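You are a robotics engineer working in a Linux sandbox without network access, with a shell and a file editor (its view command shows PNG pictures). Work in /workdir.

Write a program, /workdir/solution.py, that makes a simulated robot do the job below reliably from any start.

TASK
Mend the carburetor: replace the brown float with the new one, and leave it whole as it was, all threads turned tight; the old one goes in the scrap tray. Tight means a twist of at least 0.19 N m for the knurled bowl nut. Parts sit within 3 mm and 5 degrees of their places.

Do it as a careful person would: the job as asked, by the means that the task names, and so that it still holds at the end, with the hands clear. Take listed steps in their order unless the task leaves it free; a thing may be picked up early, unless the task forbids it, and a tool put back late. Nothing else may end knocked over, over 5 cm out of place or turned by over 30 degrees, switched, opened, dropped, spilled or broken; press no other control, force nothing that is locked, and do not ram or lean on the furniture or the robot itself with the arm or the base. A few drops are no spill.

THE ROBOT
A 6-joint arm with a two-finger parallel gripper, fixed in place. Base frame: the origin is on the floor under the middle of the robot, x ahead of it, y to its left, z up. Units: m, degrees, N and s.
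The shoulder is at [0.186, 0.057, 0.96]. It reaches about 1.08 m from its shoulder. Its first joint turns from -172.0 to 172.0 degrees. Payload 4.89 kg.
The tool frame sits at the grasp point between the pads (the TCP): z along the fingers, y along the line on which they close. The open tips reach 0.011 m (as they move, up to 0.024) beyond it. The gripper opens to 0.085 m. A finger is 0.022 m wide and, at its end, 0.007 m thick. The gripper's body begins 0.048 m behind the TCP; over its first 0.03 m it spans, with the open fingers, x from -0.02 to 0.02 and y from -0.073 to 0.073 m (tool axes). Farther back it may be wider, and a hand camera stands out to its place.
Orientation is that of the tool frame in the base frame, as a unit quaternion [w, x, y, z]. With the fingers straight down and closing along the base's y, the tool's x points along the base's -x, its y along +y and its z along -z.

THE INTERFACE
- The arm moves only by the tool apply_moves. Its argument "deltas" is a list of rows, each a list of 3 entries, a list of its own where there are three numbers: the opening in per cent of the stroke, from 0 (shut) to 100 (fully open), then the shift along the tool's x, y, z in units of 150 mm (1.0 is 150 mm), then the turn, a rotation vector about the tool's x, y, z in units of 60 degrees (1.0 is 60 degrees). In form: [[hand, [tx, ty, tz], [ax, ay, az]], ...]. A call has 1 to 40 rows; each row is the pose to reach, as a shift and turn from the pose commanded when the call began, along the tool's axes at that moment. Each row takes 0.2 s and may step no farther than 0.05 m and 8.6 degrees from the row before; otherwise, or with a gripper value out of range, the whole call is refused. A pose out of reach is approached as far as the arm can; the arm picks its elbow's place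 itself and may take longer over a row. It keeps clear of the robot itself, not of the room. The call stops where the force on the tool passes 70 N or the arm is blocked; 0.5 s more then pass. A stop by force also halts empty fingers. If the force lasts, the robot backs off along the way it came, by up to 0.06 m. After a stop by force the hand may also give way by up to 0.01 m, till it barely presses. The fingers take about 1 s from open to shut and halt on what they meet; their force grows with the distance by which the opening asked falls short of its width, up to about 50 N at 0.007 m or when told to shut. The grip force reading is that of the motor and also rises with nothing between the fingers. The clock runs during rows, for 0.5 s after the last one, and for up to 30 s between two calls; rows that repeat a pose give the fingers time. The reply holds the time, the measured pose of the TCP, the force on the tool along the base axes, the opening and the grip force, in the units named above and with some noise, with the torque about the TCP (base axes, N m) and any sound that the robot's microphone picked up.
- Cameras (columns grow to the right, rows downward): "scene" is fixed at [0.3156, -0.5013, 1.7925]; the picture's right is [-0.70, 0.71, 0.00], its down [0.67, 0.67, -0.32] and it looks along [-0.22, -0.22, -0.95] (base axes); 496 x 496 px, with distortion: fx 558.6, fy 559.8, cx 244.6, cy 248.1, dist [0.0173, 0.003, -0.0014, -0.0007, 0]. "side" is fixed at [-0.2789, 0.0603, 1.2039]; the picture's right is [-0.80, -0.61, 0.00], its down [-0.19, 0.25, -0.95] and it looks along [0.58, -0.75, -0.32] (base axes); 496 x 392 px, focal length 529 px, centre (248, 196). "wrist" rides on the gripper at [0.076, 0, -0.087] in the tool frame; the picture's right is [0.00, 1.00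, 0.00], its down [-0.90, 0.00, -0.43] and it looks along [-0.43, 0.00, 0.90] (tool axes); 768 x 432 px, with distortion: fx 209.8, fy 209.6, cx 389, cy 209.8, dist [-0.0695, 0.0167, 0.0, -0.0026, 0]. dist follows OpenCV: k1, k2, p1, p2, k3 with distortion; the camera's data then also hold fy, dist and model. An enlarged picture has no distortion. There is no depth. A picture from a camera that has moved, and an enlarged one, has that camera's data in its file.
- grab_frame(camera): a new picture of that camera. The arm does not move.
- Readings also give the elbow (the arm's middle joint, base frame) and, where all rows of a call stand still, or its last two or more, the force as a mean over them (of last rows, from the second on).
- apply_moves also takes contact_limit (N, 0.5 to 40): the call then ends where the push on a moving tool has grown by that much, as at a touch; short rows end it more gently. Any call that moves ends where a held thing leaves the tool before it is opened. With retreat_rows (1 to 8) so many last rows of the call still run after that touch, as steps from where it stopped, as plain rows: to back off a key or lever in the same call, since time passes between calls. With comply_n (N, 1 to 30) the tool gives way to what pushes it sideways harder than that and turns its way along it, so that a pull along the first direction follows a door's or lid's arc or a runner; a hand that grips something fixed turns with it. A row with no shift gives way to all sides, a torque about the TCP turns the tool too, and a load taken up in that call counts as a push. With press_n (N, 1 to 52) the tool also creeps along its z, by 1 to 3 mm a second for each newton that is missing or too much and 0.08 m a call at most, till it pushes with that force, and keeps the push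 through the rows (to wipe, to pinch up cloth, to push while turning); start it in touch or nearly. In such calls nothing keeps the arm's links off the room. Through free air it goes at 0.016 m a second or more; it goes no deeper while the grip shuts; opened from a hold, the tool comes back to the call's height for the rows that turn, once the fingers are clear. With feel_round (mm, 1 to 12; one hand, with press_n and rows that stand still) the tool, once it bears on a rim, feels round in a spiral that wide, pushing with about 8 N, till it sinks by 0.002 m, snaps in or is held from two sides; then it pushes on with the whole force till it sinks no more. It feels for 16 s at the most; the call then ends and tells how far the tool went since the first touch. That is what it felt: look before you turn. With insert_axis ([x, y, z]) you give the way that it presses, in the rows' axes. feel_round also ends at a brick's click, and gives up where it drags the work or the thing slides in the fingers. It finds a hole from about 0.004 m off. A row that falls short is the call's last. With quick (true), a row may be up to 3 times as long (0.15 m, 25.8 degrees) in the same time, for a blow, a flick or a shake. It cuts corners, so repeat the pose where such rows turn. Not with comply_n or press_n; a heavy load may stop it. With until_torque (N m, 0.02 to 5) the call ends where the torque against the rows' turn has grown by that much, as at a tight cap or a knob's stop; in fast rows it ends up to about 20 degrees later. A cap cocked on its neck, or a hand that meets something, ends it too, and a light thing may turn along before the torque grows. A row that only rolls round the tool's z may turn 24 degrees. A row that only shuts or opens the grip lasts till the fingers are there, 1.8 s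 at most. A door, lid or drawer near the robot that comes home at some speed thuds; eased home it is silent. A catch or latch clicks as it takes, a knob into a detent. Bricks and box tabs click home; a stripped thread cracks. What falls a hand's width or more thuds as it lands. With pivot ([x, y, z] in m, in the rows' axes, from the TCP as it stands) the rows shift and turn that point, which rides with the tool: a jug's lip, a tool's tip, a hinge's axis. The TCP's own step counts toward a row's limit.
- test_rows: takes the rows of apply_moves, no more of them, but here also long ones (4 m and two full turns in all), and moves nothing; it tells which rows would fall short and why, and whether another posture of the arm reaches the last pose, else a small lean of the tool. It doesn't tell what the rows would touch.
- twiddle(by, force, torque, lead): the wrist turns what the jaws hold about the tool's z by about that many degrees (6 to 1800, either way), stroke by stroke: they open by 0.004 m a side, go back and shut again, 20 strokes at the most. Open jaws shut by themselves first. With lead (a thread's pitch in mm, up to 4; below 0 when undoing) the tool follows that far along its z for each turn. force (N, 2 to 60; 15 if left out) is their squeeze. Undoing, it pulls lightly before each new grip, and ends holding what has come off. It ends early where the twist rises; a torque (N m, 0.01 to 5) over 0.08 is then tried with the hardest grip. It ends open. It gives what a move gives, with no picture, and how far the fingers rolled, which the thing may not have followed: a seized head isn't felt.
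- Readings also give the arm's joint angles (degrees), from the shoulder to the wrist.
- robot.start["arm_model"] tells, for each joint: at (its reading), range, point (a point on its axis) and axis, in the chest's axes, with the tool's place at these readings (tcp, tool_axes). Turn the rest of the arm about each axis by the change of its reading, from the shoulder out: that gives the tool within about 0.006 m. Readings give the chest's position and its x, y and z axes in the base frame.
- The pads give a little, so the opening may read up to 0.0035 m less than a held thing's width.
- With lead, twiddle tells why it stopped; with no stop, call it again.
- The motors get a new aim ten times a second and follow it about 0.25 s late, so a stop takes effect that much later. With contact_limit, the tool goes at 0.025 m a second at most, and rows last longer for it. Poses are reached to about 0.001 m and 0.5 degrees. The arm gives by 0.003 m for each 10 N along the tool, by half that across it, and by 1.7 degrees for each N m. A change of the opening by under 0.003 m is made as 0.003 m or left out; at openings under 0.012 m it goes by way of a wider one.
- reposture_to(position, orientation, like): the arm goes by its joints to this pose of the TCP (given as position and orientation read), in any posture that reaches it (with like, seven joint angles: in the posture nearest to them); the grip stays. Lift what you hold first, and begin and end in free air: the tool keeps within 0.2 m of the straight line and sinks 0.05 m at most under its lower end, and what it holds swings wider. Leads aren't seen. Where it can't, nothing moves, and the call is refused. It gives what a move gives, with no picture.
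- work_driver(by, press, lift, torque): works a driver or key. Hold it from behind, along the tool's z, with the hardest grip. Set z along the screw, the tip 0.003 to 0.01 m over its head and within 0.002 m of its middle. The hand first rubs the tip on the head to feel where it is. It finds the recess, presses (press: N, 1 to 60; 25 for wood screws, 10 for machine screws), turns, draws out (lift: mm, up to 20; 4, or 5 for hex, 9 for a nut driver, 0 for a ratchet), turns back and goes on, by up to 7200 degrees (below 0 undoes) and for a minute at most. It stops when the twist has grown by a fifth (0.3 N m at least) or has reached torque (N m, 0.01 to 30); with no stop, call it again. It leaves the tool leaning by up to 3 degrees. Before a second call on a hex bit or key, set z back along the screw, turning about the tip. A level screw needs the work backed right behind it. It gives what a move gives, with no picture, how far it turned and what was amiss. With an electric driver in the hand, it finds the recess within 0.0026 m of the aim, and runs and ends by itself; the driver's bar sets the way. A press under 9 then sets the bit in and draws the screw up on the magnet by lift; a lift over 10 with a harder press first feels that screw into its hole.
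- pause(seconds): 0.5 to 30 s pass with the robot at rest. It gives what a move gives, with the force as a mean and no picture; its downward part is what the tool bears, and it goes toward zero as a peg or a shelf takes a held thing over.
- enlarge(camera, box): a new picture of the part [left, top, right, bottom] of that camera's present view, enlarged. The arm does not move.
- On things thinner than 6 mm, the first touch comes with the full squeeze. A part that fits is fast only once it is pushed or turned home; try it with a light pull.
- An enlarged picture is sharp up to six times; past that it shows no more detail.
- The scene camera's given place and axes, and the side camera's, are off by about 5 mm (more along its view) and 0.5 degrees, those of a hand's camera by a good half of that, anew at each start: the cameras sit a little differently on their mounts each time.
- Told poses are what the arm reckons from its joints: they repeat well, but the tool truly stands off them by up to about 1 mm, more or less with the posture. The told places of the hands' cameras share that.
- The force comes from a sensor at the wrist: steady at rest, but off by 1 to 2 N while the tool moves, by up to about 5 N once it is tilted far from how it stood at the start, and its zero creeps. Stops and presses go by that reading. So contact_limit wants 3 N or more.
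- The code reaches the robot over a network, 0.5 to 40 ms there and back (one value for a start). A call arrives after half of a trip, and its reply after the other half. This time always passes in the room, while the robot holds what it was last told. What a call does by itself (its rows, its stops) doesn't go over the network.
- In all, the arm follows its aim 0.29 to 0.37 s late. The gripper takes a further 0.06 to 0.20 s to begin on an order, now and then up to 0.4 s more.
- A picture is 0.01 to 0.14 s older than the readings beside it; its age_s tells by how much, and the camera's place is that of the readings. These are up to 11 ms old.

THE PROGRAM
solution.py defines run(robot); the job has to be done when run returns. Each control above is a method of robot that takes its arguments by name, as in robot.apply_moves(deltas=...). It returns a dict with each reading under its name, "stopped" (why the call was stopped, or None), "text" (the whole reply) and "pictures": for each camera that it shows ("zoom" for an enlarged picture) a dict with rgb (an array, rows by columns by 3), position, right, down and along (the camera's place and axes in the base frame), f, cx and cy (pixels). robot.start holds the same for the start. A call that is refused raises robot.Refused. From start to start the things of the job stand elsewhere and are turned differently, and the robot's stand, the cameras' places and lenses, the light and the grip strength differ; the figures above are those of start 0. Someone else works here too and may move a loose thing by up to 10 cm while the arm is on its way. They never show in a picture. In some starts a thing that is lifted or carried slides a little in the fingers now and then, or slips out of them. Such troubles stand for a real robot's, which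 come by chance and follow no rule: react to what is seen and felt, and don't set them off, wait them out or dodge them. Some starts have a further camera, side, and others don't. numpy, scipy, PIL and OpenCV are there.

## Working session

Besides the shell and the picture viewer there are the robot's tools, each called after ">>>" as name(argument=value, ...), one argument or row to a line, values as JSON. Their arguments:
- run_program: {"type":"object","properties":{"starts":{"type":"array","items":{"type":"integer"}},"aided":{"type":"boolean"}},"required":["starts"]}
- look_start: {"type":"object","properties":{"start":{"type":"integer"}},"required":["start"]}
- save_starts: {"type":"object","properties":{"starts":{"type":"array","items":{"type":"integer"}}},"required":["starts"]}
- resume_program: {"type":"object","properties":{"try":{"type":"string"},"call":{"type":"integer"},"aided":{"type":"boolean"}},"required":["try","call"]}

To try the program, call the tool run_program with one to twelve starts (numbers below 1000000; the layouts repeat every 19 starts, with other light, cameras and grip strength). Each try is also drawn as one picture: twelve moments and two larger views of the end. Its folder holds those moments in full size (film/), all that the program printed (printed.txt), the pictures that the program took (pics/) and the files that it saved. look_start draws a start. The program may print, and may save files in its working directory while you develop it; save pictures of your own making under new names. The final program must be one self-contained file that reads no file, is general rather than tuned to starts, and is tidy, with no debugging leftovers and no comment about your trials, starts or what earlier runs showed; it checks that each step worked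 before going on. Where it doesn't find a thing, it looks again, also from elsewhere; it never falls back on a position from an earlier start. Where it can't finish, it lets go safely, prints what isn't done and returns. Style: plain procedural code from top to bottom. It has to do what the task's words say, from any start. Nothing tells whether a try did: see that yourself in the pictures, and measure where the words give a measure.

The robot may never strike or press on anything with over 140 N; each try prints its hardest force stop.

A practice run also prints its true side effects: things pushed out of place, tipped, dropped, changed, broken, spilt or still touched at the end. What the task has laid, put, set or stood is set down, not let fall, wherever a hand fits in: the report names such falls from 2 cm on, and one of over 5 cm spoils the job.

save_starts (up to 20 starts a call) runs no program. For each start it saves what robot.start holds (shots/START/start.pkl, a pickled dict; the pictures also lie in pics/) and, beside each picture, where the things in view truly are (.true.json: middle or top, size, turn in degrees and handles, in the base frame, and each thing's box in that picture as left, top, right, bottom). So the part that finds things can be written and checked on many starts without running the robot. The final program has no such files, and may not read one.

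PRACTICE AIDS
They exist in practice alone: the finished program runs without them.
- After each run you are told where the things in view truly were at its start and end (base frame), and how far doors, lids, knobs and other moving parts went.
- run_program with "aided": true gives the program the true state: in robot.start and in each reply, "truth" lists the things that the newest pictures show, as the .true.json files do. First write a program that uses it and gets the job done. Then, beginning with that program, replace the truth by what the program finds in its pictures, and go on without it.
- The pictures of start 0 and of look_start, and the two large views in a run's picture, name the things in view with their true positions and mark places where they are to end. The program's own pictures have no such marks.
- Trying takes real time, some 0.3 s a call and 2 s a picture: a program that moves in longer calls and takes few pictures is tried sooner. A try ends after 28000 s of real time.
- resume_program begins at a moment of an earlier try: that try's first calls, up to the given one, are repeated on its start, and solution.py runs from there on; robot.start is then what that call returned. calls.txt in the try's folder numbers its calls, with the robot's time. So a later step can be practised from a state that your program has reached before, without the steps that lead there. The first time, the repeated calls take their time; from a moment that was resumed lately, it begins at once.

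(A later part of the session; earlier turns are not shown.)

```bash
cd /workdir && sed -n 420,800p dev/main.py
```

```text
            best, middle = likeness.max(), points[np.unravel_index(likeness.argmax(), likeness.shape)]
            tray = SimpleNamespace(place=at_level(middle, job.bench + TRAY_FLOOR), sides=sides)
    return tray


# ---------------------------------------------------------------- the arm

def note(job, reply):
    w, x, y, z = reply['orientation']
    job.place, job.axes = np.array(reply['position'], float), Rotation.from_quat([x, y, z, w]).as_matrix()
    job.gap, job.force, job.twist = reply['finger_gap'], np.array(reply['wrist_force']), reply['moment'][2]


def trust_readings(job, share=1.0):
    """Bring the pose that the arm is believed to aim at toward the measured one."""
    job.aim_place = job.aim_place + share * (job.place - job.aim_place)
    job.aim_axes = turn(share * Rotation.from_matrix(job.axes @ job.aim_axes.T).as_rotvec()) @ job.aim_axes


def change_to(job, place, axes):
    """The shift (m) and the turn (degrees) to a pose, along the tool's axes."""
    return np.concatenate([(place - job.aim_place) @ job.aim_axes,
                           Rotation.from_matrix(job.aim_axes.T @ axes).as_rotvec(degrees=True)])


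def make_row(job, change):
    return [float(100 * job.opening / STROKE), (change[:3] / 0.15).tolist(), (change[3:] / 60).tolist()]


def follow(job, poses, touch=None):
    """Move through poses, with `touch` only until the push has grown by so many N; tell if it got to the last."""
    step = touch * 0.7 * MM if touch else 0.035 if job.held else 0.045
    changes, rows = [np.zeros(6)] + [change_to(job, *pose) for pose in poses], []
    for start, end in zip(changes, changes[1:]):
        count = max(np.linalg.norm((end - start)[:3]) / step, np.linalg.norm((end - start)[3:]) / 8)
        rows += [make_row(job, change) for change in np.linspace(start, end, int(min(count, 38)) + 2)[1:]]
    if len(rows) > 39:
        return follow(job, poses[:len(poses) // 2], touch) and follow(job, poses[len(poses) // 2:], touch)
    reply = job.robot.apply_moves(deltas=rows + rows[-1:], **({'contact_limit': touch} if touch else {}))
    note(job, reply)
    way = poses[-1][0] - job.aim_place
    if not reply['stopped'] and 'out of reach' not in reply['text']:
        job.aim_place, job.aim_axes = poses[-1]
        trust_readings(job, 0 if touch or not way.any() else 0.3)
        return True
    if "on the row's line" in reply['text'] and way.any():
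        job.aim_place = job.aim_place + unit(way) * ((job.place - job.aim_place) @ unit(way))
    else:
        trust_readings(job)
    if 'left the tool' in reply['text']:
        lose(job)
    return False


def move(job, place=None, axes=None, opening=None, touch=None):
    """Move in a straight line; what is not given stays as it is."""
    job.opening = job.opening if opening is None else opening
    return follow(job, [(job.aim_place if place is None else place, job.aim_axes if axes is None else axes)], touch)


def lower(job, place):
    """Go down to a place, the last stretch gently, and stop at a touch; tell if it got there."""
    if job.aim_place[2] > place[2] + 0.05 and not move(job, place + UP * 0.035, touch=8):
        return False
    return move(job, place, touch=4)


def hand_points(gap):
    """Points all over the gripper and its camera, in the tool frame."""
    boxes = hand_boxes(gap) + [((0.06, -0.016, -0.115), (0.1, 0.016, -0.08))]
    return np.vstack([list(itertools.product(*np.linspace(low, high, 4).T)) for low, high in boxes])


def safe_levels(job, poses):
    """How high the TCP goes across at these poses: over everything, or with a part no higher than it has to."""
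    top = job.deck[2] + TRAVEL_HEIGHT
    if not job.held:
        return np.full(len(poses), top)
    heights = np.maximum(cv2.dilate(bench_heights(job), disc(0.009)), LOOSE_HEIGHT)
    load = np.vstack([hand_points(job.gap), job.held.offset + job.held.part.hull @ frame_of(job.held.axis).T])
    needed = [(sample(heights, map_cells(job, place + load @ axes.T)) - load @ axes[2]).max() for place, axes in poses]
    return np.minimum(job.bench + np.array(needed) + 0.009, top)


def rise(job):
    """Go straight up to a safe level."""
    level = safe_levels(job, [(job.aim_place, job.aim_axes)])[0]
    return job.aim_place[2] > level - 0.003 or move(job, at_level(job.aim_place, level))


def routes(start, end):
    """Ways across, as closely spaced points: straight, or swinging round the robot before or after reaching out."""
    swing = (bearing(end) - bearing(start) + np.pi) % (2 * np.pi) - np.pi
    angles = bearing(start) + np.linspace(0, swing, 2 + int(abs(swing) / 0.2))
    arcs = [[at_level(SWING_AXIS + apart(point, SWING_AXIS) * heading(angle), point[2]) for angle in angles]
            for point in (start, end)]
    for corners in ([start, end], arcs[0] + [end], [start] + arcs[1]):
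        lengths = np.cumsum([0, *np.linalg.norm(np.diff(corners, axis=0), axis=1)])
        stops = np.linspace(0, lengths[-1], int(min(lengths[-1] / 0.02, 24)) + 2)[1:]
        yield np.transpose([np.interp(stops, lengths, values) for values in np.transpose(corners)])


def plan(job, place, axes, below=None):
    """Poses that lead to this one, if the arm can also reach a little way round it and the place below.

    With a part in the hand they keep to the safe levels instead of the given height.
    """
    rotation = Rotation.from_matrix(axes @ job.aim_axes.T).as_rotvec()
    for route in routes(job.aim_place, at_level(place, job.aim_place[2]) if job.held else place):
        turns = [turn(rotation * (k + 1) / len(route)) @ job.aim_axes for k in range(len(route))]
        if job.held:
            levels = safe_levels(job, list(zip(route, turns)))
            route[:, 2] = [(levels - 1.4 * apart(route, point)).max() for point in route]
        spare = [route[-1] + 0.01 * heading(bearing(place) + angle) for angle in np.radians([0, 120, 240])]
        poses, beyond = list(zip(route, turns)), spare + ([] if below is None else [route[-1], below])
        rows = [make_row(job, change_to(job, *pose)) for pose in poses + [(point, axes) for point in beyond]]
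        verdict = job.robot.test_rows(deltas=rows)['text']
        if 'short by' not in verdict:
            return poses if job.held else poses[::-2][::-1]
        if 'body' not in verdict:
            break
    return None


def travel(job, place, axes):
    """Rise and go across to a pose in free air; tell if it got there."""
    poses = rise(job) and plan(job, place, axes)
    return bool(poses) and follow(job, poses)


def clash(job, heights, place, axes, gap):
    """How deep the hand would reach into the things on the bench; coming near them counts a little."""
    points = place + hand_points(gap) @ axes.T
    over_bench = np.maximum(points[:, 2] - job.bench, 0)
    return sum(weight * np.maximum(sample(grown, map_cells(job, points)) - over_bench, 0).max()
               for weight, grown in zip((1.0, 0.2), heights))


def hover(job, point, offset, gap, leans=LEANS, without=None):
    """Go over a point that is to lie at `offset` in the tool frame, with the hand turned for the most room.

    Returns the tool's axes, or None where the arm did not get there.
    """
    if not rise(job):
        return None
    heights = bench_heights(job, without)
    heights = [cv2.dilate(heights, disc(margin)) for margin in (0.003, 0.012)]
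    options = []
    for yaw, lean in itertools.product(range(-90, 91, 15), leans):
        axes = tool_axes(point, yaw, lean)
        place = point - axes @ offset
        depth = 0 if on_stud(job, point) else clash(job, heights, place, axes, gap)
        options.append((depth + abs(yaw) * 0.02 * MM + abs(lean) * 0.5 * MM, place, axes))
    refused = []
    for _, place, axes in sorted(options, key=lambda option: option[0]):
        if all(np.linalg.norm(axes[:, 2] - fingers) > 0.05 for fingers in refused):
            poses = plan(job, at_level(place, job.deck[2] + TRAVEL_HEIGHT), axes, below=place)
            if poses:
                return axes if follow(job, poses) else None
            refused.append(axes[:, 2])
    return None


def wrist_views(job, point):
    """Wide views of the wrist camera: toward a point, and then from ever other places round it."""
    outward, left = heading(bearing(point)), heading(bearing(point) + np.pi / 2)
    for back, aside in ((0.1, 0), (0.1, 0.1), (0.1, -0.1), (0.22, 0.1), (0.1, 0.25), (0.1, -0.25), (0.22, -0.1)):
        place = at_level(point - back * outward + aside * left, job.deck[2] + TRAVEL_HEIGHT + 0.12)
        if travel(job, place, tool_axes(place)):
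            yield look(job, 'wrist')


def search_views(job, point):
    """Views in which to seek something: from where the arm is, then from elsewhere and with the scene camera."""
    for view in itertools.chain([look(job, 'wrist')], wrist_views(job, point)):
        note_bench(job, view)
        yield view
        yield look(job, 'scene')


# ---------------------------------------------------------------- finding the carburetor

def spot_carburetor(job, camera, view):
    """The deck's place, if one of the brass things that stand free on the bench proves to be the carburetor."""
    bench, guesses = colour_mask(view, BENCH), []
    brass = cv2.morphologyEx(np.uint8(colour_mask(view, BRASS)), cv2.MORPH_OPEN, np.ones((2, 2), np.uint8))
    for outline in cv2.findContours(brass, cv2.RETR_EXTERNAL, cv2.CHAIN_APPROX_NONE)[0]:
        middle, radius = cv2.minEnclosingCircle(outline)
        if radius > 6:
            bench_round = sample(bench, middle + 2.8 * radius * circle(48)[:, :2]).mean()
            guesses.append((bench_round, view['origin'] + ray(view, middle) * view['focal'][0] * 0.027 / radius))
    for _, bowl in sorted(guesses, key=lambda guess: -guess[0])[:4]:
        close = look_closely(job, camera, bowl, 0.05)
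        found = fit(job.carburetor, close, bowl - UP * 0.022, 0.012, 0.25 * np.linalg.norm(bowl - view['origin']))
        if found.quality > 0.4 and has_colour(close, job.nut, found.foot + UP * NUT_HOME):
            return found.foot
    return None


def find_carburetor(job):
    """Find it roughly, swinging the arm out of the way where need be; returns the view that shows it."""
    start = job.aim_place
    for swing in (0, 0.5, -0.5, 1.0, -1.0):
        place = SWING_AXIS + turn(UP * swing) @ (start - SWING_AXIS)
        poses = swing and plan(job, place, tool_axes(place))
        if not swing or poses and follow(job, poses):
            for camera in ('scene', 'wrist'):
                view = look(job, camera)
                job.deck = spot_carburetor(job, camera, view)
                if job.deck is not None:
                    return view
    raise Stuck('the carburetor was not found')


def view_carburetor(job, across, deep):
    view = look_closely(job, 'wrist', job.deck + UP * 0.035, 0.03 + across)
    return view, fit(job.carburetor, view, job.deck, across, deep)


def approach_carburetor(job):
    """Come over the nut by two ever nearer looks, and take its height by a touch; returns a wide view."""
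    for wide in wrist_views(job, job.deck):
        _, found = view_carburetor(job, 0.02, 0.04)
        if found.quality > 0.4:
            break
    else:
        raise Stuck('the wrist camera does not see the carburetor')
    job.deck = found.foot
    if not travel(job, job.deck + UP * (TRAVEL_HEIGHT + 0.015), tool_axes(job.deck)):
        raise Stuck('the carburetor is out of reach')
    _, found = view_carburetor(job, 0.012, 0.018)
    job.deck = found.foot
    move(job, at_level(job.deck, job.aim_place[2]), opening=0.012)
    move(job)
    tips_on_nut = job.deck + UP * (NUT_TOP + 0.024)
    if found.quality < 0.4 or move(job, tips_on_nut - UP * 0.02, touch=4) or job.place[2] > tips_on_nut[2] + 0.02:
        raise Stuck('the top of the nut was not felt')
    job.deck = at_level(job.deck, job.place[2] - NUT_TOP - 0.024)
    job.bench = job.deck[2] - DECK_HEIGHT
    return wide


def calibrate(job):
    """Look at the carburetor with the hand turned three ways: that gives its place and the camera's error."""
    views, feet, wide = [], [], []
    rise(job)
    for yaw, height in ((-70, 0), (70, 0), (0, 0.04), (0, 0)):
        if move(job, job.deck + UP * (TRAVEL_HEIGHT + height), tool_axes(job.deck, yaw), opening=STROKE):
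            view, found = view_carburetor(job, 0.01, 0.015)
            if found.quality > 0.4:
                views.append(view)
                feet.append(found.foot)
            if not height:
                wide.append(look(job, 'wrist'))
    if len(views) < 3:
        raise Stuck('the carburetor could not be measured')
    matrix = np.vstack([np.hstack([np.eye(3)[:, :2], -view['axes'].T]) for view in views])
    first = np.linalg.lstsq(matrix, np.concatenate(feet - job.deck), rcond=None)[0]
    rough_error = np.concatenate([first[2:], np.zeros(3)])
    found = refine(job.carburetor, [remounted(view, rough_error) for view in views], job.deck + at_level(first, 0),
                   UP, [0.003, 0.003, 0, 0, 0, 0, 0.003, 0.003, 0.003, 0.005, 0.005, 0.005])
    if found.quality < 0.4:
        raise Stuck('the views of the carburetor do not agree')
    job.deck, job.mount_error = found.foot, rough_error + found.mount_error
    return wide


def survey(job):
    """Measure the carburetor and map the bench round it."""
    first = find_carburetor(job)
    rough_deck = job.deck
    wide = [approach_carburetor(job)] + calibrate(job)
    first['origin'] = first['origin'] + job.deck - along_sight(first, rough_deck, NUT_TOP, job.deck[2])
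    bare = job.bare.copy()
    for view in [first] + [remounted(view, job.mount_error) for view in wide]:
        note_bench(job, view)
        bare |= job.bare
    job.bare = bare
    return first


# ---------------------------------------------------------------- finding and taking a part

def measure(job, part, guess, across=0.008):
    """Look closely for the part near a guess; if it is there, note its place and return the fit."""
    view = look_closely(job, 'wrist', guess + UP * part.height / 2, part.radius + part.height / 4 + across + 0.002)
    found = fit(part.shape, view, guess, across, 0.012)
    if found.quality < 0.45 or not has_colour(view, part, found.foot):
        return None
    part.place = found.foot
    if on_stud(job, found.foot):
        line = found.foot + UP * 0.75 * part.height - view['origin']
        slide = (job.deck - found.foot)[:2] @ line[:2] / (line[:2] @ line[:2])
        part.place = at_level(job.deck, found.foot[2] + slide * line[2])
    elif found.foot[2] < job.bench + 0.008:
        floor = TRAY_FLOOR if job.tray and in_tray(job, found.foot, 0) else 0
        part.place = along_sight(view, found.foot, part.height, job.bench + floor)
    return found


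def grip_offset(part):
    """Where the middle of the part is to lie in the tool frame."""
    return np.array([0, 0, part.hold - part.height / 2])


def hover_to_take(job, part):
    return hover(job, part.place + UP * part.height / 2, grip_offset(part), part.opening, without=part)


def inspect(job, part, guess):
    """Go over a guess and tell whether the part is there."""
    part.place = guess
    if hover_to_take(job, part) is None:
        return False
    note_bench(job, look(job, 'wrist'))
    return measure(job, part, guess) is not None


def find(job, part):
    """Find the part: where it was last, else wherever a view shows something like it, else on the stud."""
    last, tried = part.place, []
    rise(job)
    move(job, opening=part.opening)
    if last is not None and inspect(job, part, last):
        return
    for view in search_views(job, job.deck if last is None else last):
        part.place = last
        for guess in spot_part(job, view, part) + [job.deck + UP * part.seat] * (last is not None):
            if all(apart(guess, other) > 0.005 for other in tried):
                tried.append(guess)
                if inspect(job, part, guess):
                    return
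    raise Stuck(f'the {part.name} was not found')


def twiddle(job, **how):
    """Turn the nut stroke by stroke; returns the robot's report."""
    reply = job.robot.twiddle(**how)
    note(job, reply)
    trust_readings(job)
    job.opening, job.nut.place = job.gap, at_level(job.deck, job.place[2] - job.nut.hold)
    return reply['text']


def fingers_round_nut(job):
    """Measure how high the nut is on the stud, and bring the open fingers square round it."""
    move(job, at_level(job.deck, job.aim_place[2]), tool_axes(job.deck), job.nut.opening)
    if not measure(job, job.nut, job.nut.place, 0.005) or not on_stud(job, job.nut.place):
        raise Stuck('the bowl nut is not on the stud')
    move(job, job.nut.place + UP * job.nut.hold, touch=6)


def unscrew(job):
    """Turn the nut, which lies between the open fingers, off the stud; it ends in the grip."""
    for _ in range(8):
        if 'come off' in twiddle(job, by=-720, lead=-1, force=30, torque=1):
            return
        fingers_round_nut(job)
    raise Stuck('the bowl nut does not come off')


def take(job, part):
    """Grip the part where it has just been measured, and tell whether it is held."""
    axes, seen = hover_to_take(job, part), part.place
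    if axes is None:
        return False
    place = seen + UP * part.height / 2 - axes @ grip_offset(part)
    tips_on_ground = part.height < 0.006 and not on_stud(job, seen)
    lower(job, place - UP * 0.004 * tips_on_ground)
    if job.place[2] > place[2] + 0.006 or not measure(job, part, seen, 0.005) or apart(part.place, seen) > 0.003:
        return False
    screwed = part is job.nut and on_stud(job, seen)
    if screwed:
        unscrew(job)
    move(job, opening=part.squeeze)
    found = part.squeeze + 0.0015 < job.gap < 2 * part.radius + 0.003 and measure(job, part, part.place, 0.006)
    if not found:
        move(job, opening=part.opening)
        return False
    job.held = SimpleNamespace(part=part, offset=(part.place - job.place) @ job.axes, axis=UP @ job.axes,
                               seen=(found.foot - job.place) @ job.axes)
```

```bash
cd /workdir && sed -n 800,1200p dev/main.py; cat dev/wrap.py; cat dev/ed.py; cat dev/lg.py
```

```text
                               seen=(found.foot - job.place) @ job.axes)
    return not screwed or rise(job) and move(job, axes=tool_axes(job.deck))


def lose(job):
    """Note that the held part has slipped out, and let it come to rest."""
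    if job.held:
        part, job.held = job.held.part, None
        print(f'The {part.name} slipped out of the fingers.')
        over_stud = apart(job.place, job.deck) < 0.015
        part.place = job.deck + UP * part.seat if over_stud else at_level(job.place, job.bench)
        job.robot.pause(seconds=2)


def check_hold(job):
    """Measure how the held part lies in the fingers now; tell whether it is still there."""
    held = job.held
    if not held:
        return False
    part, foot = held.part, job.place + job.axes @ held.seen
    if job.gap < part.squeeze + 0.0015:
        lose(job)
        return False
    view = look_closely(job, 'wrist', foot + UP * part.height / 2, part.radius + part.height / 4 + 0.008)
    found = fit(part.shape, view, foot, 0.007, 0.008, job.axes @ held.axis)
    slide = found.foot - foot
    if found.quality > 0.4 and np.linalg.norm(np.cross(slide, unit(foot - view['origin']))) > 0.5 * MM:
        held.offset, held.seen = held.offset + slide @ job.axes, held.seen + slide @ job.axes
    return True


# ---------------------------------------------------------------- setting a part down

def carry(job, foot, gap):
    """Bring the held part, upright, over a place; returns the tool's axes, or None where that failed."""
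    if not job.held:
        return None
    lean = np.degrees(np.arctan2(-job.held.axis[0], -job.held.axis[2]))
    axes = hover(job, foot, job.held.offset, gap, [lean])
    return axes if check_hold(job) else None


def set_down(job, foot, axes, gap, tolerance):
    """Lower the held part onto a place, and let go if it has come to rest at that height; tell if so."""
    held = job.held
    place = foot - axes @ held.offset
    if apart(place, job.aim_place) > 0.4 * MM:
        move(job, at_level(place, job.aim_place[2]))
    if not job.held or lower(job, place - UP * 0.008) or not job.held:
        return False
    if job.place[2] > place[2] + tolerance and not check_hold(job):
        return False
    if job.place[2] + axes[2] @ held.offset > foot[2] + tolerance:
        return False
    held.part.place, job.held = foot, None
    move(job, opening=gap)
    return True


def parking_places(job):
    """Bare places on the bench, the roomiest and handiest first."""
    points = map_points(job, 0)
    room = cv2.distanceTransform(np.uint8(bench_heights(job) == 0) & cv2.dilate(job.bare, disc(CELL)), cv2.DIST_L2, 5)
    merit = np.minimum(room * CELL, 0.065) - 0.1 * abs(apart(points, job.deck) - 0.12)
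    merit[apart(points, SWING_AXIS) > apart(job.deck, SWING_AXIS) - 0.02] -= 0.03
    return itertools.islice(best_places(job, merit, 0.02, 0.05), 12)


def park(job):
    """Set the held part on a bare place of the bench; tell whether that worked."""
    part = job.held.part
    for place in parking_places(job):
        axes = carry(job, place, part.opening)
        if axes is not None and set_down(job, place, axes, part.opening, 0.005):
            job.bare[apart(map_points(job, 0), place) < part.radius] = 0
            return True
        if not job.held:
            break
    return False


def find_tray(job):
    """Find the tray, and measure it from right above."""
    for view in search_views(job, job.tray.place if job.tray else job.deck):
        job.tray = spot_tray(job, view)
        if job.tray and apart(job.tray.place, job.place) > 0.03:
            hover(job, job.tray.place, np.zeros(3), job.gap)
            view = look(job, 'wrist')
            note_bench(job, view)
            job.tray = spot_tray(job, view)
        if job.tray:
            return
    raise Stuck('the scrap tray was not found')


def scrap(job):
    """Set the held part in the scrap tray; tell whether that worked."""
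    gap = 2 * job.held.part.radius + 0.007
    axes = carry(job, job.tray.place, gap)
    return axes is not None and set_down(job, job.tray.place, axes, gap, 0.005)


def thread_on(job):
    """Lower the held part over the stud onto its seat, trying round about where it catches; tell if that worked."""
    part = job.held.part
    seat = job.deck + UP * part.seat
    axes = carry(job, seat, part.opening)
    if axes is None:
        return False
    for attempt, nudge in enumerate([0, 0, 0.8, 0.8, 0.8, 1.3, 1.3, 1.3, 1.3, 1.8, 1.8, 1.8, 1.8, 1.8]):
        if set_down(job, seat + nudge * MM * heading(2.4 * attempt), axes, part.opening, 0.003):
            return True
        trust_readings(job, 1.0 if attempt == 0 else 0.0)
        if not job.held or not move(job, job.aim_place + UP * 0.004, axes):
            break
    return False


# ---------------------------------------------------------------- the steps of the job

def is_parked(job, part):
    return not on_stud(job, part.place) and part.place[2] < job.bench + 0.02


def is_scrapped(job, part):
    find_tray(job)
    return in_tray(job, part.place, 0.015) and part.place[2] < job.bench + TRAY_FLOOR + 0.003


def is_seated(job, part):
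    return on_stud(job, part.place) and part.place[2] < job.deck[2] + part.seat + 0.0025


def transfer(job, part, put, is_there):
    """Take a part and put it somewhere, until a look shows that it has been set down there."""
    was_put = False
    for _ in range(10):
        find(job, part)
        if is_there(job, part) and (was_put or put is park):
            return
        was_put = take(job, part) and put(job)
        if job.held and not park(job) and job.held:
            raise Stuck(f'there is no room to set the {part.name} down')
    raise Stuck(f'the {part.name} did not get to its place')


def screw_on(job):
    """Run the nut down its thread until it bears on the washer."""
    fingers_round_nut(job)
    for _ in range(14):
        resisted = 'rose' in twiddle(job, by=540, lead=1, force=20, torque=0.25)
        fingers_round_nut(job)
        if resisted and job.nut.place[2] < job.deck[2] + NUT_HOME + 0.002:
            return
        if resisted:
            twiddle(job, by=-270, lead=-1, force=30, torque=1)
            fingers_round_nut(job)
    raise Stuck('the bowl nut does not run down its thread')


def tighten(job):
    """Turn the nut on in small steps with the hardest grip until the wrist feels the twist aimed at."""
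    greatest = 0.0
    for _ in range(3):
        move(job, axes=tool_axes(job.deck, 30))
        untwisted = np.mean([job.robot.pause(seconds=0.5)['moment'][2] for _ in range(4)])
        move(job, opening=0)
        for _ in range(25):
            move(job, axes=turn(-UP * np.radians(2)) @ job.aim_axes)
            greatest = max(greatest, job.twist - untwisted)
            if greatest > AIMED_TWIST:
                break
        move(job, opening=job.nut.opening)
        if greatest > AIMED_TWIST:
            return
    if greatest < TIGHT + 0.03:
        raise Stuck(f'the bowl nut took a twist of only {greatest:.2f} N m')


def withdraw(job):
    """Set down what is still held, and take the open hand away from the work."""
    if job.held and not park(job) and job.held:
        lower(job, at_level(job.aim_place, job.bench))
    move(job, opening=max(job.opening, job.gap + 0.008) if job.gap < 0.07 else STROKE)
    job.held = None
    if job.deck is not None:
        next(wrist_views(job, job.deck), None)


def begin(robot):
    job = SimpleNamespace(robot=robot, held=None, deck=None, bench=None, tray=None, bench_tint={},
                          mount_error=np.zeros(6), bare=np.zeros((CELLS, CELLS), np.uint8),
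                          carburetor=make_carburetor(), opening=STROKE)
    note(job, robot.start)
    job.aim_place, job.aim_axes = job.place, job.axes
    job.lenses = {camera: make_view(robot.start['pictures'][camera]) for camera in ('scene', 'wrist')}
    wrist = job.lenses['wrist']
    wrist.update(origin=(wrist['origin'] - job.place) @ job.axes, axes=wrist['axes'] @ job.axes)
    return job


def run(robot):
    job = begin(robot)
    nut, washer, bowl, old_float, new_float = make_parts()
    job.nut = nut
    left = ['open the carburetor', 'scrap the brown float', 'fit the new float', 'close the carburetor',
            'tighten the bowl nut']
    try:
        first = survey(job)
        job.tray = spot_tray(job, first)
        new_float.place = next(iter(spot_part(job, first, new_float)), None)
        for part in (nut, washer, bowl, old_float):
            part.place = job.deck + UP * (NUT_HOME if part is nut else part.seat)

        for part in (nut, washer, bowl):
            transfer(job, part, park, is_parked)
        left.pop(0)
        transfer(job, old_float, scrap, is_scrapped)
        left.pop(0)
        transfer(job, new_float, thread_on, is_seated)
        left.pop(0)
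        for part in (bowl, washer, nut):
            transfer(job, part, thread_on, is_seated)
        screw_on(job)
        left.pop(0)
        tighten(job)
        print('The carburetor is mended.')
    except (Stuck, robot.Refused) as trouble:
        print(f'Stopped: {trouble}. Not done: {", ".join(left)}.')
    withdraw(job)


# ================================================================ practice logging
import pickle, time as _time, traceback, builtins
np.set_printoptions(precision=4, suppress=True, linewidth=200)
LOG, OUT, TRUE, KEY = [], [], {}, []
NAMES = {'bowl nut': 'knurled bowl nut', 'sealing washer': 'red sealing washer'}
CTX = {'job': None, 'n': 0, 'clock': 0, 'stack': []}
def say(*a):
    OUT.append(f"[{CTX['n']} {CTX['clock']}] " + '  ' * len(CTX['stack']) + ' '.join(str(x) for x in a))
def key(*a):
    say('KEY', *a); KEY.append(f"{CTX['n']}: " + ' '.join(str(x) for x in a))
def print(*a):
    key(*a)
class Spy:
    def __init__(self, robot):
        self.r = robot; self.start = robot.start; self.Refused = robot.Refused
        self.keep(robot.start)
    def keep(self, r):
        for t in r.get('truth') or []:
            if 'centre' in t: TRUE[t['name']] = dict(t, n=CTX['n'])
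    def __getattr__(self, name):
        def call(**kw):
            r = getattr(self.r, name)(**kw)
            CTX['n'] += 1; CTX['clock'] = r.get('clock', CTX['clock']); self.keep(r)
            job = CTX['job']
            if name in ('grab_frame', 'enlarge'):
                pic = list(r['pictures'].values())[0]
                LOG.append(dict(tag=f"{CTX['n']} " + '/'.join(CTX['stack'][-2:]), cam=kw['camera'], meta={k: v for k, v in pic.items() if k != 'rgb'}, p=job.place.copy(), R=job.axes.copy(), gap=job.gap, truth=r.get('truth'), err=job.mount_error.copy(), png=cv2.imencode('.png', pic['rgb'][:, :, ::-1])[1].tobytes()))
                say(name, kw['camera'], 'pic', len(LOG) - 1)
            elif name == 'test_rows':
                CTX['tests'] = CTX.get('tests', 0) + 1
                say(name, r['text'][:150])
            else:
                skip = ('chest', 'elbow', 'joints allow', 'clock', 'orientation', 'joint angles')
                say(name, {k: v for k, v in kw.items() if k != 'deltas'}, len(kw.get('deltas', [])), '; '.join(l[:150] for l in r['text'].split('\n') if not l.startswith(skip)))
                for l in r['text'].split('\n'):
                    if 'out of reach' in l or 'blocked' in l or 'hear' in l or 'sound' in l or 'passed' in l: key(name, l[:110])
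            return r
        return call
def true_foot(part):
    t = TRUE.get(NAMES.get(part.name, part.name))
    return t and (np.array(t['centre']) - UP * part.height / 2, t['tilt'], t['n'])
def mm(v): return (np.array(v) * 1000).round(1).tolist()
def traced(name, after=None):
    f = globals()[name]
    def g(*a, **k):
        label = name + ''.join(' ' + x.name for x in a if hasattr(x, 'name'))
        say('>', label); CTX['stack'].append(label)
        try: r = f(*a, **k)
        finally: CTX['stack'].pop()
        say('<', label, r if isinstance(r, (bool, np.bool_)) else '', after(r, *a) if after else '')
        return r
    globals()[name] = g
def _measure(r, job, part, guess, *a):
    t = true_foot(part)
    s = f"guess {mm(guess)} true {t and (mm(t[0]), t[1], t[2] == CTX['n'])}"
    if r is None:
        key('measure none', part.name, '/'.join(CTX['stack'][-1:]), 'q %.2f' % CTX['q'], s)
        return s
    if t and t[2] == CTX['n'] and np.linalg.norm(part.place - t[0]) > 0.003: key('measure off', part.name, mm(part.place - t[0]), 'q %.2f' % r.quality)
    return s + f" q {r.quality:.2f} place {mm(part.place)} free-place {mm(r.foot - part.place)} ERR {t and mm(part.place - t[0])}"
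def _hold(r, job):
    if not job.held: return ''
    t = true_foot(job.held.part)
    if t and t[1] > 2 and t[1] < 178: key('held tilt', job.held.part.name, t[1])
    return f"{job.held.part.name} q {CTX['q']:.2f} offset {mm(job.held.offset)} HELDERR {t and (mm(job.place + job.axes @ job.held.offset - t[0]), t[1])}"
def _deck(r, job, *a):
    t = TRUE.get('knurled bowl nut') or TRUE.get('float bowl')
    return f"deck {job.deck is not None and mm(job.deck)} DECKERR {t and job.deck is not None and mm(job.deck - at_level(t['centre'], 0.808))} mount {mm(job.mount_error)}"
def _tray(r, job):
    t = TRUE.get('scrap tray')
    return f"TRAYERR {t and mm(job.tray.place - t['centre'])[:2]}"
def _down(r, job, foot, *a):
    if not r: key('not down', job.held and job.held.part.name, 'high', job.held and mm(job.place + job.axes @ job.held.offset - foot), job.force)
    return ''
def _take(r, job, part):
    if not r: key('not taken', part.name, job.gap)
    return _hold(r, job)
_fit = fit
def fit(*a, **k):
    r = _fit(*a, **k); CTX['q'] = r.quality
    say('fit q %.2f' % r.quality, mm(r.foot))
    return r
_begin = begin
def begin(robot):
    CTX['job'] = _begin(robot)
    return CTX['job']
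for _n, _f in dict(measure=_measure, check_hold=_hold, take=_take, find_carburetor=_deck, approach_carburetor=_deck, calibrate=_deck, find_tray=_tray, set_down=_down,
                   transfer=None, find=None, park=None, scrap=None, thread_on=None, screw_on=None, tighten=None, withdraw=None, unscrew=None).items():
    traced(_n, _f)
_run = run
def run(robot):
    t0 = _time.time()
    try:
        _run(Spy(robot))
    except Exception:
        key(traceback.format_exc()[-900:])
    finally:
        pickle.dump(LOG, open('log.pkl', 'wb')); open('out.txt', 'w').write('\n'.join(OUT) + '\n')
        builtins.print('\n'.join(k[:260] if 'Trace' not in k and 'File' not in k else k for k in KEY[-12:]))
        builtins.print('calls', CTX['n'], 'tests', CTX.get('tests'), 'pics', len(LOG), 'clock', CTX['clock'], 'real', round(_time.time() - t0), 'cpu', round(_time.process_time()), 'nut yaw', TRUE.get('knurled bowl nut', {}).get('yaw'))
import re
def load(): return open('/workdir/dev/main.py').read()
def save(s): open('/workdir/dev/main.py','w').write(s)
def sub(old,new):
    s=load(); assert s.count(old)==1,(s.count(old),old); save(s.replace(old,new))
def func(name,new):
    s=load(); m=re.search(r'^def %s\(.*?(?=^(def |# ---|class )|\Z)'%name,s,re.S|re.M); assert m,name
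    save(s[:m.start()]+(new.strip('\n')+'\n\n\n' if new.strip() else '')+s[m.end():])
import pickle, cv2, numpy as np, sys
np.set_printoptions(precision=4, suppress=True, linewidth=200)
def log(run):
    L = pickle.load(open(f'/workdir/runs/{run}/log.pkl','rb'))
    return L
def pic(e):
    p = dict(e['meta']); p['rgb'] = cv2.imdecode(np.frombuffer(e['png'],np.uint8),1)[:,:,::-1].copy()
    for k in ('position','right','down','along','dist'):
        if k in p: p[k]=np.array(p[k],float)
    return p
def sheet(items, out, cols, size):
    ims=[]
    for im,lab in items:
        im=np.ascontiguousarray(im[:,:,::-1]); h,w=im.shape[:2]; s=size/w
        im=cv2.resize(im,(size,round(h*s)),interpolation=cv2.INTER_AREA if s<1 else cv2.INTER_CUBIC)
        cv2.putText(im,lab,(3,14),0,0.45,(0,255,255),1); ims.append(im)
    rows=[]
    for i in range(0,len(ims),cols):
        r=ims[i:i+cols]; H=max(x.shape[0] for x in r)
        c=np.zeros((H,size*cols,3),np.uint8)
        for j,x in enumerate(r): c[:x.shape[0],j*size:(j+1)*size]=x
        rows.append(c)
    cv2.imwrite(out,np.vstack(rows))
if __name__=='__main__':
    import re
    items=[]
    for run in sys.argv[4:]:
        for i,e in enumerate(log(run)):
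            if re.search(sys.argv[3], e['tag']): items.append((pic(e)['rgb'], f"{run} {i} {e['tag']} {e['gap']}"))
    sheet(items,'/tmp/m1.png',int(sys.argv[1]),int(sys.argv[2])); print(len(items))
```

```bash
cd /workdir && ls runs; ls runs/017_start10; grep -n "screw_on" runs/017_start10/out.txt | head -3; awk '/> transfer bowl nut/{c++} c>=2' runs/017_start10/out.txt | cut -c1-330 | head -150
```

```text
002_start0
003_start3
004_start3
005_start3
006_start3
007_start3
008_start3
009_start3
010_start0
011_start3
012_start3
013_start2
013_start4
013_start5
013_start8
014_start10
014_start11
014_start12
014_start13
014_start15
014_start16
014_start17
014_start18
014_start6
014_start7
014_start8
014_start9
015_start0
015_start3
016_start0
016_start1
016_start14
016_start16
016_start3
016_start6
017_start10
017_start11
017_start12
017_start15
017_start16
017_start17
017_start19
017_start2
017_start20
017_start4
017_start5
017_start7
calls.txt
film
film.png
log.pkl
out.txt
pics
printed.txt
solution.py
633:[301 540.2] > screw_on
[220 457.9] > transfer bowl nut
[220 457.9]   > find bowl nut
[221 459.5]     apply_moves {} 2 position: [0.875, -0.12, 0.911]; wrist_force: [-0.2, 0.9, 0.7]; mean force: [0.0, 0.86, 0.68]; moment: [-0.13, -0.04, -0.01]; finger_gap: 0.0396; gripper_force: 0.0
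[222 459.5]     test_rows every row is in reach
[223 461.1]     apply_moves {} 4 position: [0.7562, -0.1209, 0.9108]; wrist_force: [-0.1, 0.8, 0.5]; moment: [-0.1, -0.01, 0.01]; finger_gap: 0.0396; gripper_force: 0.0
[224 461.1]     grab_frame wrist pic 69
[224 461.1]     > measure bowl nut
[225 461.1]       enlarge wrist pic 70
[225 461.1]       fit q 0.75 [755.8, -120.3, 741.9]
[225 461.1]     < measure bowl nut  guess [756.2, -120.3, 741.0] true ([756.0, -120.0, 739.5], 0, True) q 0.75 place [756.1, -120.3, 741.0] free-place [-0.3, 0.0, 0.9] ERR [0.1, -0.3, 1.5]
[225 461.1]   < find bowl nut  
[225 461.1]   > take bowl nut
[226 461.1]     test_rows every row is in reach
[227 462.7]     apply_moves {} 2 position: [0.7557, -0.12, 0.9108]; wrist_force: [0.2, 0.6, 0.7]; moment: [-0.07, 0.02, 0.02]; finger_gap: 0.0396; gripper_force: 0.1
[228 467.8]     apply_moves {'contact_limit': 8} 21 position: [0.7558, -0.1204, 0.804]; wrist_force: [0.1, 0.6, 1.0]; moment: [-0.09, 0.01, 0.02]; finger_gap: 0.0396; gripper_force: 0.1
[229 471.3]     apply_moves {'contact_limit': 4} 14 position: [0.7569, -0.12, 0.7685]; wrist_force: [-0.1, 0.9, 0.8]; moment: [-0.14, -0.02, 0.01]; finger_gap: 0.0396; gripper_force: 0.0
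[229 471.3]     > measure bowl nut
[230 471.3]       enlarge wrist pic 71
[230 471.3]       fit q 0.99 [756.2, -120.4, 740.8]
[230 471.3]     < measure bowl nut  guess [756.1, -120.3, 741.0] true ([756.0, -120.0, 739.5], 0, True) q 0.99 place [756.1, -120.4, 741.0] free-place [0.1, -0.0, -0.2] ERR [0.1, -0.4, 1.5]
[231 473.8]     apply_moves {} 2 position: [0.7569, -0.1201, 0.7684]; wrist_force: [0.2, 0.5, 1.0]; mean force: [0.09, 0.54, 1.08]; moment: [-0.06, 0.02, 0.01]; finger_gap: 0.024; gripper_force: 19.8
[231 473.8]     > measure bowl nut
[232 473.8]       enlarge wrist pic 72
[232 473.8]       fit q 0.98 [756.2, -120.4, 741.2]
[232 473.8]     < measure bowl nut  guess [756.1, -120.4, 741.0] true ([756.0, -120.0, 740.5], 1, True) q 0.98 place [756.3, -120.5, 741.0] free-place [-0.1, 0.0, 0.2] ERR [0.3, -0.5, 0.5]
[232 473.8]   < take bowl nut True bowl nut q 0.98 offset [0.4, -0.4, 27.4] HELDERR ([0.3, -0.5, 0.5], 1)
[232 473.8]   > thread_on
[233 475.2]     apply_moves {} 3 position: [0.7564, -0.1201, 0.8113]; wrist_force: [0.2, 0.7, 0.6]; moment: [-0.09, 0.02, 0.0]; finger_gap: 0.024; gripper_force: 20.0
[234 475.2]     test_rows every row is in reach
[235 476.7]     apply_moves {} 7 position: [0.8379, -0.12, 0.8988]; wrist_force: [-0.4, 0.7, 0.3]; moment: [-0.11, -0.06, 0.01]; finger_gap: 0.0201; gripper_force: 0.1; stopped in row 5: the held thing left the tool; the commanded pose is now the measured one
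[235 476.7]     KEY The bowl nut slipped out of the fingers.
[236 479.2]     pause {'seconds': 2} 0 position: [0.838, -0.12, 0.8987]; wrist_force: [-0.3, 0.5, 0.4]; mean force: [-0.24, 0.62, 0.29]; moment: [-0.09, -0.06, 0.0]; finger_gap: 0.0201; gripper_force: 0.1
[236 479.2]     > check_hold
[236 479.2]     < check_hold False 
[236 479.2]   < thread_on False 
[236 479.2]   > find bowl nut
[237 480.2]     apply_moves {} 2 position: [0.8381, -0.1201, 0.9109]; wrist_force: [-0.2, 1.0, 0.4]; moment: [-0.13, -0.04, -0.01]; finger_gap: 0.0201; gripper_force: 0.0
[238 481.7]     apply_moves {} 2 position: [0.8381, -0.1201, 0.9109]; wrist_force: [-0.2, 0.9, 0.4]; mean force: [-0.14, 0.87, 0.49]; moment: [-0.11, -0.05, -0.01]; finger_gap: 0.0399; gripper_force: 0.2
[239 481.7]     test_rows every row is in reach
[240 482.8]     apply_moves {} 2 position: [0.8381, -0.1201, 0.9109]; wrist_force: [-0.1, 0.8, 0.6]; moment: [-0.1, -0.03, -0.02]; finger_gap: 0.0399; gripper_force: 0.0
[241 482.8]     grab_frame wrist pic 73
[241 482.8]     > measure bowl nut
[242 482.8]       enlarge wrist pic 74
[242 482.8]       fit q 0.14 [845.5, -123.9, 740.0]
[242 482.8]     KEY measure none bowl nut find bowl nut q 0.14 guess [837.9, -120.0, 741.0] true ([756.0, -107.0, 739.5], 180, True)
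[242 482.8]     < measure bowl nut  guess [837.9, -120.0, 741.0] true ([756.0, -107.0, 739.5], 180, True)
[243 482.8]     grab_frame wrist pic 75
[244 482.8]     test_rows every row is in reach
[245 484.9]     apply_moves {} 4 position: [0.7548, -0.1083, 0.9113]; wrist_force: [0.2, 0.9, 0.5]; moment: [-0.11, 0.01, 0.01]; finger_gap: 0.0399; gripper_force: 0.0
[246 484.9]     grab_frame wrist pic 76
[246 484.9]     > measure bowl nut
[247 484.9]       enlarge wrist pic 77
[247 484.9]       fit q 0.66 [755.8, -107.4, 737.6]
[247 484.9]     < measure bowl nut  guess [755.0, -108.4, 741.0] true ([756.0, -107.0, 739.5], 180, True) q 0.66 place [754.8, -107.2, 741.0] free-place [1.0, -0.1, -3.4] ERR [-1.2, -0.2, 1.5]
[247 484.9]   < find bowl nut  
[247 484.9]   > take bowl nut
[248 484.9]     test_rows every row is in reach
[249 486.5]     apply_moves {} 2 position: [0.7542, -0.1074, 0.9111]; wrist_force: [0.1, 0.5, 0.7]; moment: [-0.06, 0.0, 0.01]; finger_gap: 0.0399; gripper_force: 0.1
[250 491.7]     apply_moves {'contact_limit': 8} 21 position: [0.7543, -0.1067, 0.8039]; wrist_force: [0.2, 0.5, 1.3]; moment: [-0.07, 0.0, 0.02]; finger_gap: 0.0399; gripper_force: 0.0
[251 495.1]     apply_moves {'contact_limit': 4} 14 position: [0.7544, -0.1072, 0.7693]; wrist_force: [-0.5, 0.3, 0.9]; moment: [-0.03, -0.08, 0.03]; finger_gap: 0.0399; gripper_force: 0.1
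[251 495.1]     > measure bowl nut
[252 495.1]       enlarge wrist pic 78
[252 495.1]       fit q 0.80 [756.5, -107.7, 736.2]
[252 495.1]     KEY measure off bowl nut [-2.8, -0.2, 1.5] q 0.80
[252 495.1]     < measure bowl nut  guess [754.8, -107.2, 741.0] true ([756.0, -107.0, 739.5], 180, True) q 0.80 place [753.2, -107.2, 741.0] free-place [3.2, -0.5, -4.8] ERR [-2.8, -0.2, 1.5]
[253 497.5]     apply_moves {} 2 position: [0.7547, -0.1073, 0.7695]; wrist_force: [0.0, 0.7, 1.0]; mean force: [-0.11, 0.64, 0.88]; moment: [-0.1, -0.03, 0.02]; finger_gap: 0.0249; gripper_force: 19.8
[253 497.5]     > measure bowl nut
[254 497.5]       enlarge wrist pic 79
[254 497.5]       fit q 0.74 [756.6, -107.7, 736.2]
[254 497.5]     < measure bowl nut  guess [753.2, -107.2, 741.0] true ([756.0, -107.0, 740.5], 180, True) q 0.74 place [753.4, -107.3, 741.0] free-place [3.2, -0.4, -4.8] ERR [-2.6, -0.3, 0.5]
[254 497.5]   < take bowl nut True bowl nut q 0.74 offset [1.2, -0.3, 28.5] HELDERR ([-2.6, -0.3, 0.5], 180)
[254 497.5]   > thread_on
[255 499.0]     apply_moves {} 3 position: [0.7542, -0.107, 0.813]; wrist_force: [-0.3, 0.8, 0.1]; moment: [-0.11, -0.05, 0.0]; finger_gap: 0.0249; gripper_force: 19.3
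[256 499.0]     test_rows every row is in reach
[257 501.3]     apply_moves {} 8 position: [0.876, -0.1204, 0.8999]; wrist_force: [-0.4, 1.0, 0.5]; moment: [-0.15, -0.06, 0.02]; finger_gap: 0.0249; gripper_force: 19.5
[257 501.3]     > check_hold
[258 501.3]       enlarge wrist pic 80
[258 501.3]       fit q 0.77 [878.1, -120.7, 866.5]
[258 501.3]     < check_hold True bowl nut q 0.77 offset [1.2, -0.3, 28.5] HELDERR ([-3.3, -0.4, 0.9], 180)
[258 501.3]     > set_down
[259 503.5]       apply_moves {'contact_limit': 4} 11 position: [0.8762, -0.1203, 0.8873]; wrist_force: [-0.4, 0.8, 1.3]; moment: [-0.12, -0.08, 0.02]; finger_gap: 0.0249; gripper_force: 20.1; stopped in row 7: the force on the tool changed by as much as was asked; the commanded pose now lies on the row's line, as far along as t
[259 503.5]       > check_hold
[260 503.5]         enlarge wrist pic 81
[260 503.5]         fit q 0.77 [878.3, -121.0, 853.5]
[260 503.5]       < check_hold True bowl nut q 0.77 offset [1.2, -0.3, 28.5] HELDERR ([-3.1, -0.3, 1.3], 179)
[260 503.5]     KEY not down bowl nut high [-0.1, 0.1, 4.8] [-0.4  0.8  1.3]
[260 503.5]     < set_down False 
[261 504.8]     apply_moves {} 2 position: [0.8762, -0.1202, 0.8912]; wrist_force: [0.2, 0.8, 0.5]; moment: [-0.1, 0.02, 0.0]; finger_gap: 0.0249; gripper_force: 19.7
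[261 504.8]     > set_down
[262 506.1]       apply_moves {'contact_limit': 4} 7 position: [0.8763, -0.1202, 0.8871]; wrist_force: [0.2, 0.7, 1.5]; moment: [-0.09, 0.03, 0.01]; finger_gap: 0.0249; gripper_force: 19.5; stopped in row 4: the force on the tool changed by as much as was asked; the commanded pose now lies on the row's line, as far along as the 
[262 506.1]       > check_hold
[263 506.1]         enlarge wrist pic 82
[263 506.1]         fit q 0.73 [879.1, -120.9, 852.3]
[263 506.1]       KEY held tilt bowl nut 177
[263 506.1]       < check_hold True bowl nut q 0.73 offset [1.2, -0.3, 28.5] HELDERR ([-3.2, -0.3, 1.1], 177)
[263 506.1]     KEY not down bowl nut high [-0.2, 0.0, 4.6] [0.2 0.7 1.5]
[263 506.1]     < set_down False 
[264 507.4]     apply_moves {} 2 position: [0.8764, -0.1203, 0.8914]; wrist_force: [0.3, 1.1, 0.4]; moment: [-0.15, 0.02, 0.02]; finger_gap: 0.0249; gripper_force: 19.7
[264 507.4]     > set_down
[265 508.4]       apply_moves {} 2 position: [0.8771, -0.121, 0.8908]; wrist_force: [0.2, 1.0, 0.5]; moment: [-0.15, 0.01, 0.01]; finger_gap: 0.0249; gripper_force: 20.1
[266 509.8]       apply_moves {'contact_limit': 4} 7 position: [0.8769, -0.121, 0.8871]; wrist_force: [0.6, 0.7, 1.4]; moment: [-0.1, 0.0, 0.01]; finger_gap: 0.0249; gripper_force: 20.0; stopped in row 4: the force on the tool changed by as much as was asked; the commanded pose now lies on the row's line, as far along as the too
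[266 509.8]       > check_hold
[267 509.8]         enlarge wrist pic 83
[267 509.8]         fit q 0.66 [878.9, -121.4, 853.1]
[267 509.8]       KEY held tilt bowl nut 176
[267 509.8]       < check_hold True bowl nut q 0.66 offset [1.2, -0.3, 28.5] HELDERR ([-2.6, -0.1, 1.1], 176)
[267 509.8]     KEY not down bowl nut high [0.3, 0.0, 4.6] [0.6 0.7 1.4]
[267 509.8]     < set_down False 
[268 511.0]     apply_moves {} 2 position: [0.8769, -0.1209, 0.8911]; wrist_force: [0.0, 0.8, 0.0]; moment: [-0.12, -0.03, 0.01]; finger_gap: 0.0249; gripper_force: 19.8
[268 511.0]     > set_down
[269 512.1]       apply_moves {} 2 position: [0.8768, -0.1194, 0.8911]; wrist_force: [0.2, 0.9, 0.3]; moment: [-0.13, -0.01, 0.01]; finger_gap: 0.0249; gripper_force: 19.2
[270 513.3]       apply_moves {'contact_limit': 4} 7 position: [0.877, -0.1195, 0.8869]; wrist_force: [-0.1, 0.7, 1.6]; moment: [-0.12, -0.07, 0.03]; finger_gap: 0.0249; gripper_force: 19.6; stopped in row 4: the force on the tool changed by as much as was asked; the commanded pose now lies on the row's line, as far along as the
[270 513.3]       > check_hold
[271 513.3]         enlarge wrist pic 84
[271 513.3]         fit q 0.57 [878.7, -119.9, 853.4]
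[271 513.3]       KEY held tilt bowl nut 176
[271 513.3]       < check_hold True bowl nut q 0.57 offset [1.2, -0.3, 28.5] HELDERR ([-3.3, -0.5, 0.9], 176)
[271 513.3]     KEY not down bowl nut high [0.2, 0.3, 4.4] [-0.1  0.7  1.6]
[271 513.3]     < set_down False 
[272 514.6]     apply_moves {} 2 position: [0.8767, -0.1195, 0.8911]; wrist_force: [-0.2, 0.6, 0.3]; moment: [-0.06, -0.05, 0.02]; finger_gap: 0.0249; gripper_force: 19.6
[272 514.6]     > set_down
[273 515.6]       apply_moves {} 2 position: [0.8756, -0.1207, 0.8909]; wrist_force: [0.0, 1.0, 0.3]; moment: [-0.13, 0.0, 0.0]; finger_gap: 0.0249; gripper_force: 19.8
[274 516.9]       apply_moves {'contact_limit': 4} 7 position: [0.8759, -0.1207, 0.8869]; wrist_force: [0.2, 0.9, 1.0]; moment: [-0.13, -0.01, 0.02]; finger_gap: 0.0249; gripper_force: 19.6; stopped in row 4: the force on the tool changed by as much as was asked; the commanded pose now lies on the row's line, as far along as the
[274 516.9]       > check_hold
[275 516.9]         enlarge wrist pic 85
[275 516.9]         fit q 0.65 [877.7, -121.1, 853.1]
[275 516.9]       KEY held tilt bowl nut 175
[275 516.9]       < check_hold True bowl nut q 0.65 offset [1.2, -0.3, 28.5] HELDERR ([-2.4, 0.3, 0.9], 175)
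[275 516.9]     KEY not down bowl nut high [0.4, -0.2, 4.4] [0.2 0.9 1. ]
[275 516.9]     < set_down False 
[276 518.2]     apply_moves {} 2 position: [0.8757, -0.1204, 0.8914]; wrist_force: [-0.2, 0.8, 0.5]; moment: [-0.12, -0.03, 0.02]; finger_gap: 0.0249; gripper_force: 19.6
[276 518.2]     > set_down
[277 519.2]       apply_moves {} 2 position: [0.8778, -0.1215, 0.8909]; wrist_force: [-0.4, 1.0, 0.5]; moment: [-0.15, -0.08, 0.01]; finger_gap: 0.0249; gripper_force: 20.1
[278 520.5]       apply_moves {'contact_limit': 4} 7 position: [0.8777, -0.1212, 0.8872]; wrist_force: [-0.1, 0.9, 1.1]; moment: [-0.14, -0.05, 0.03]; finger_gap: 0.0249; gripper_force: 19.2; stopped in row 4: the force on the tool changed by as much as was asked; the commanded pose now lies on the row's line, as far along as th
[278 520.5]       > check_hold
[279 520.5]         enlarge wrist pic 86
[279 520.5]         fit q 0.61 [882.1, -121.9, 850.2]
[279 520.5]       KEY held tilt bowl nut 175
[279 520.5]       < check_hold True bowl nut q 0.61 offset [1.2, -0.3, 28.5] HELDERR ([-2.6, -0.4, 1.2], 175)
[279 520.5]     KEY not down bowl nut high [0.3, -0.4, 4.7] [-0.1  0.9  1.1]
[279 520.5]     < set_down False 
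[280 521.8]     apply_moves {} 2 position: [0.8776, -0.1211, 0.891]; wrist_force: [-0.1, 0.5, -0.2]; moment: [-0.07, -0.01, 0.0]; finger_gap: 0.0249; gripper_force: 19.6
[280 521.8]     > set_down
[281 522.8]       apply_moves {} 2 position: [0.876, -0.1191, 0.8911]; wrist_force: [0.0, 0.3, 0.4]; moment: [-0.04, -0.01, 0.0]; finger_gap: 0.0249; gripper_force: 19.4
[282 524.1]       apply_moves {'contact_limit': 4} 7 position: [0.8761, -0.1191, 0.8872]; wrist_force: [0.2, 0.0, 1.5]; moment: [-0.02, -0.01, 0.01]; finger_gap: 0.0249; gripper_force: 19.1; stopped in row 4: the force on the tool changed by as much as was asked; the commanded pose now lies on the row's line, as far along as the
[282 524.1]       > check_hold
[283 524.1]         enlarge wrist pic 87
[283 524.1]         fit q 0.59 [878.0, -119.8, 853.1]
[283 524.1]       KEY held tilt bowl nut 175
[283 524.1]       < check_hold True bowl nut q 0.59 offset [1.2, -0.3, 28.5] HELDERR ([-2.2, -0.3, 1.2], 175)
```

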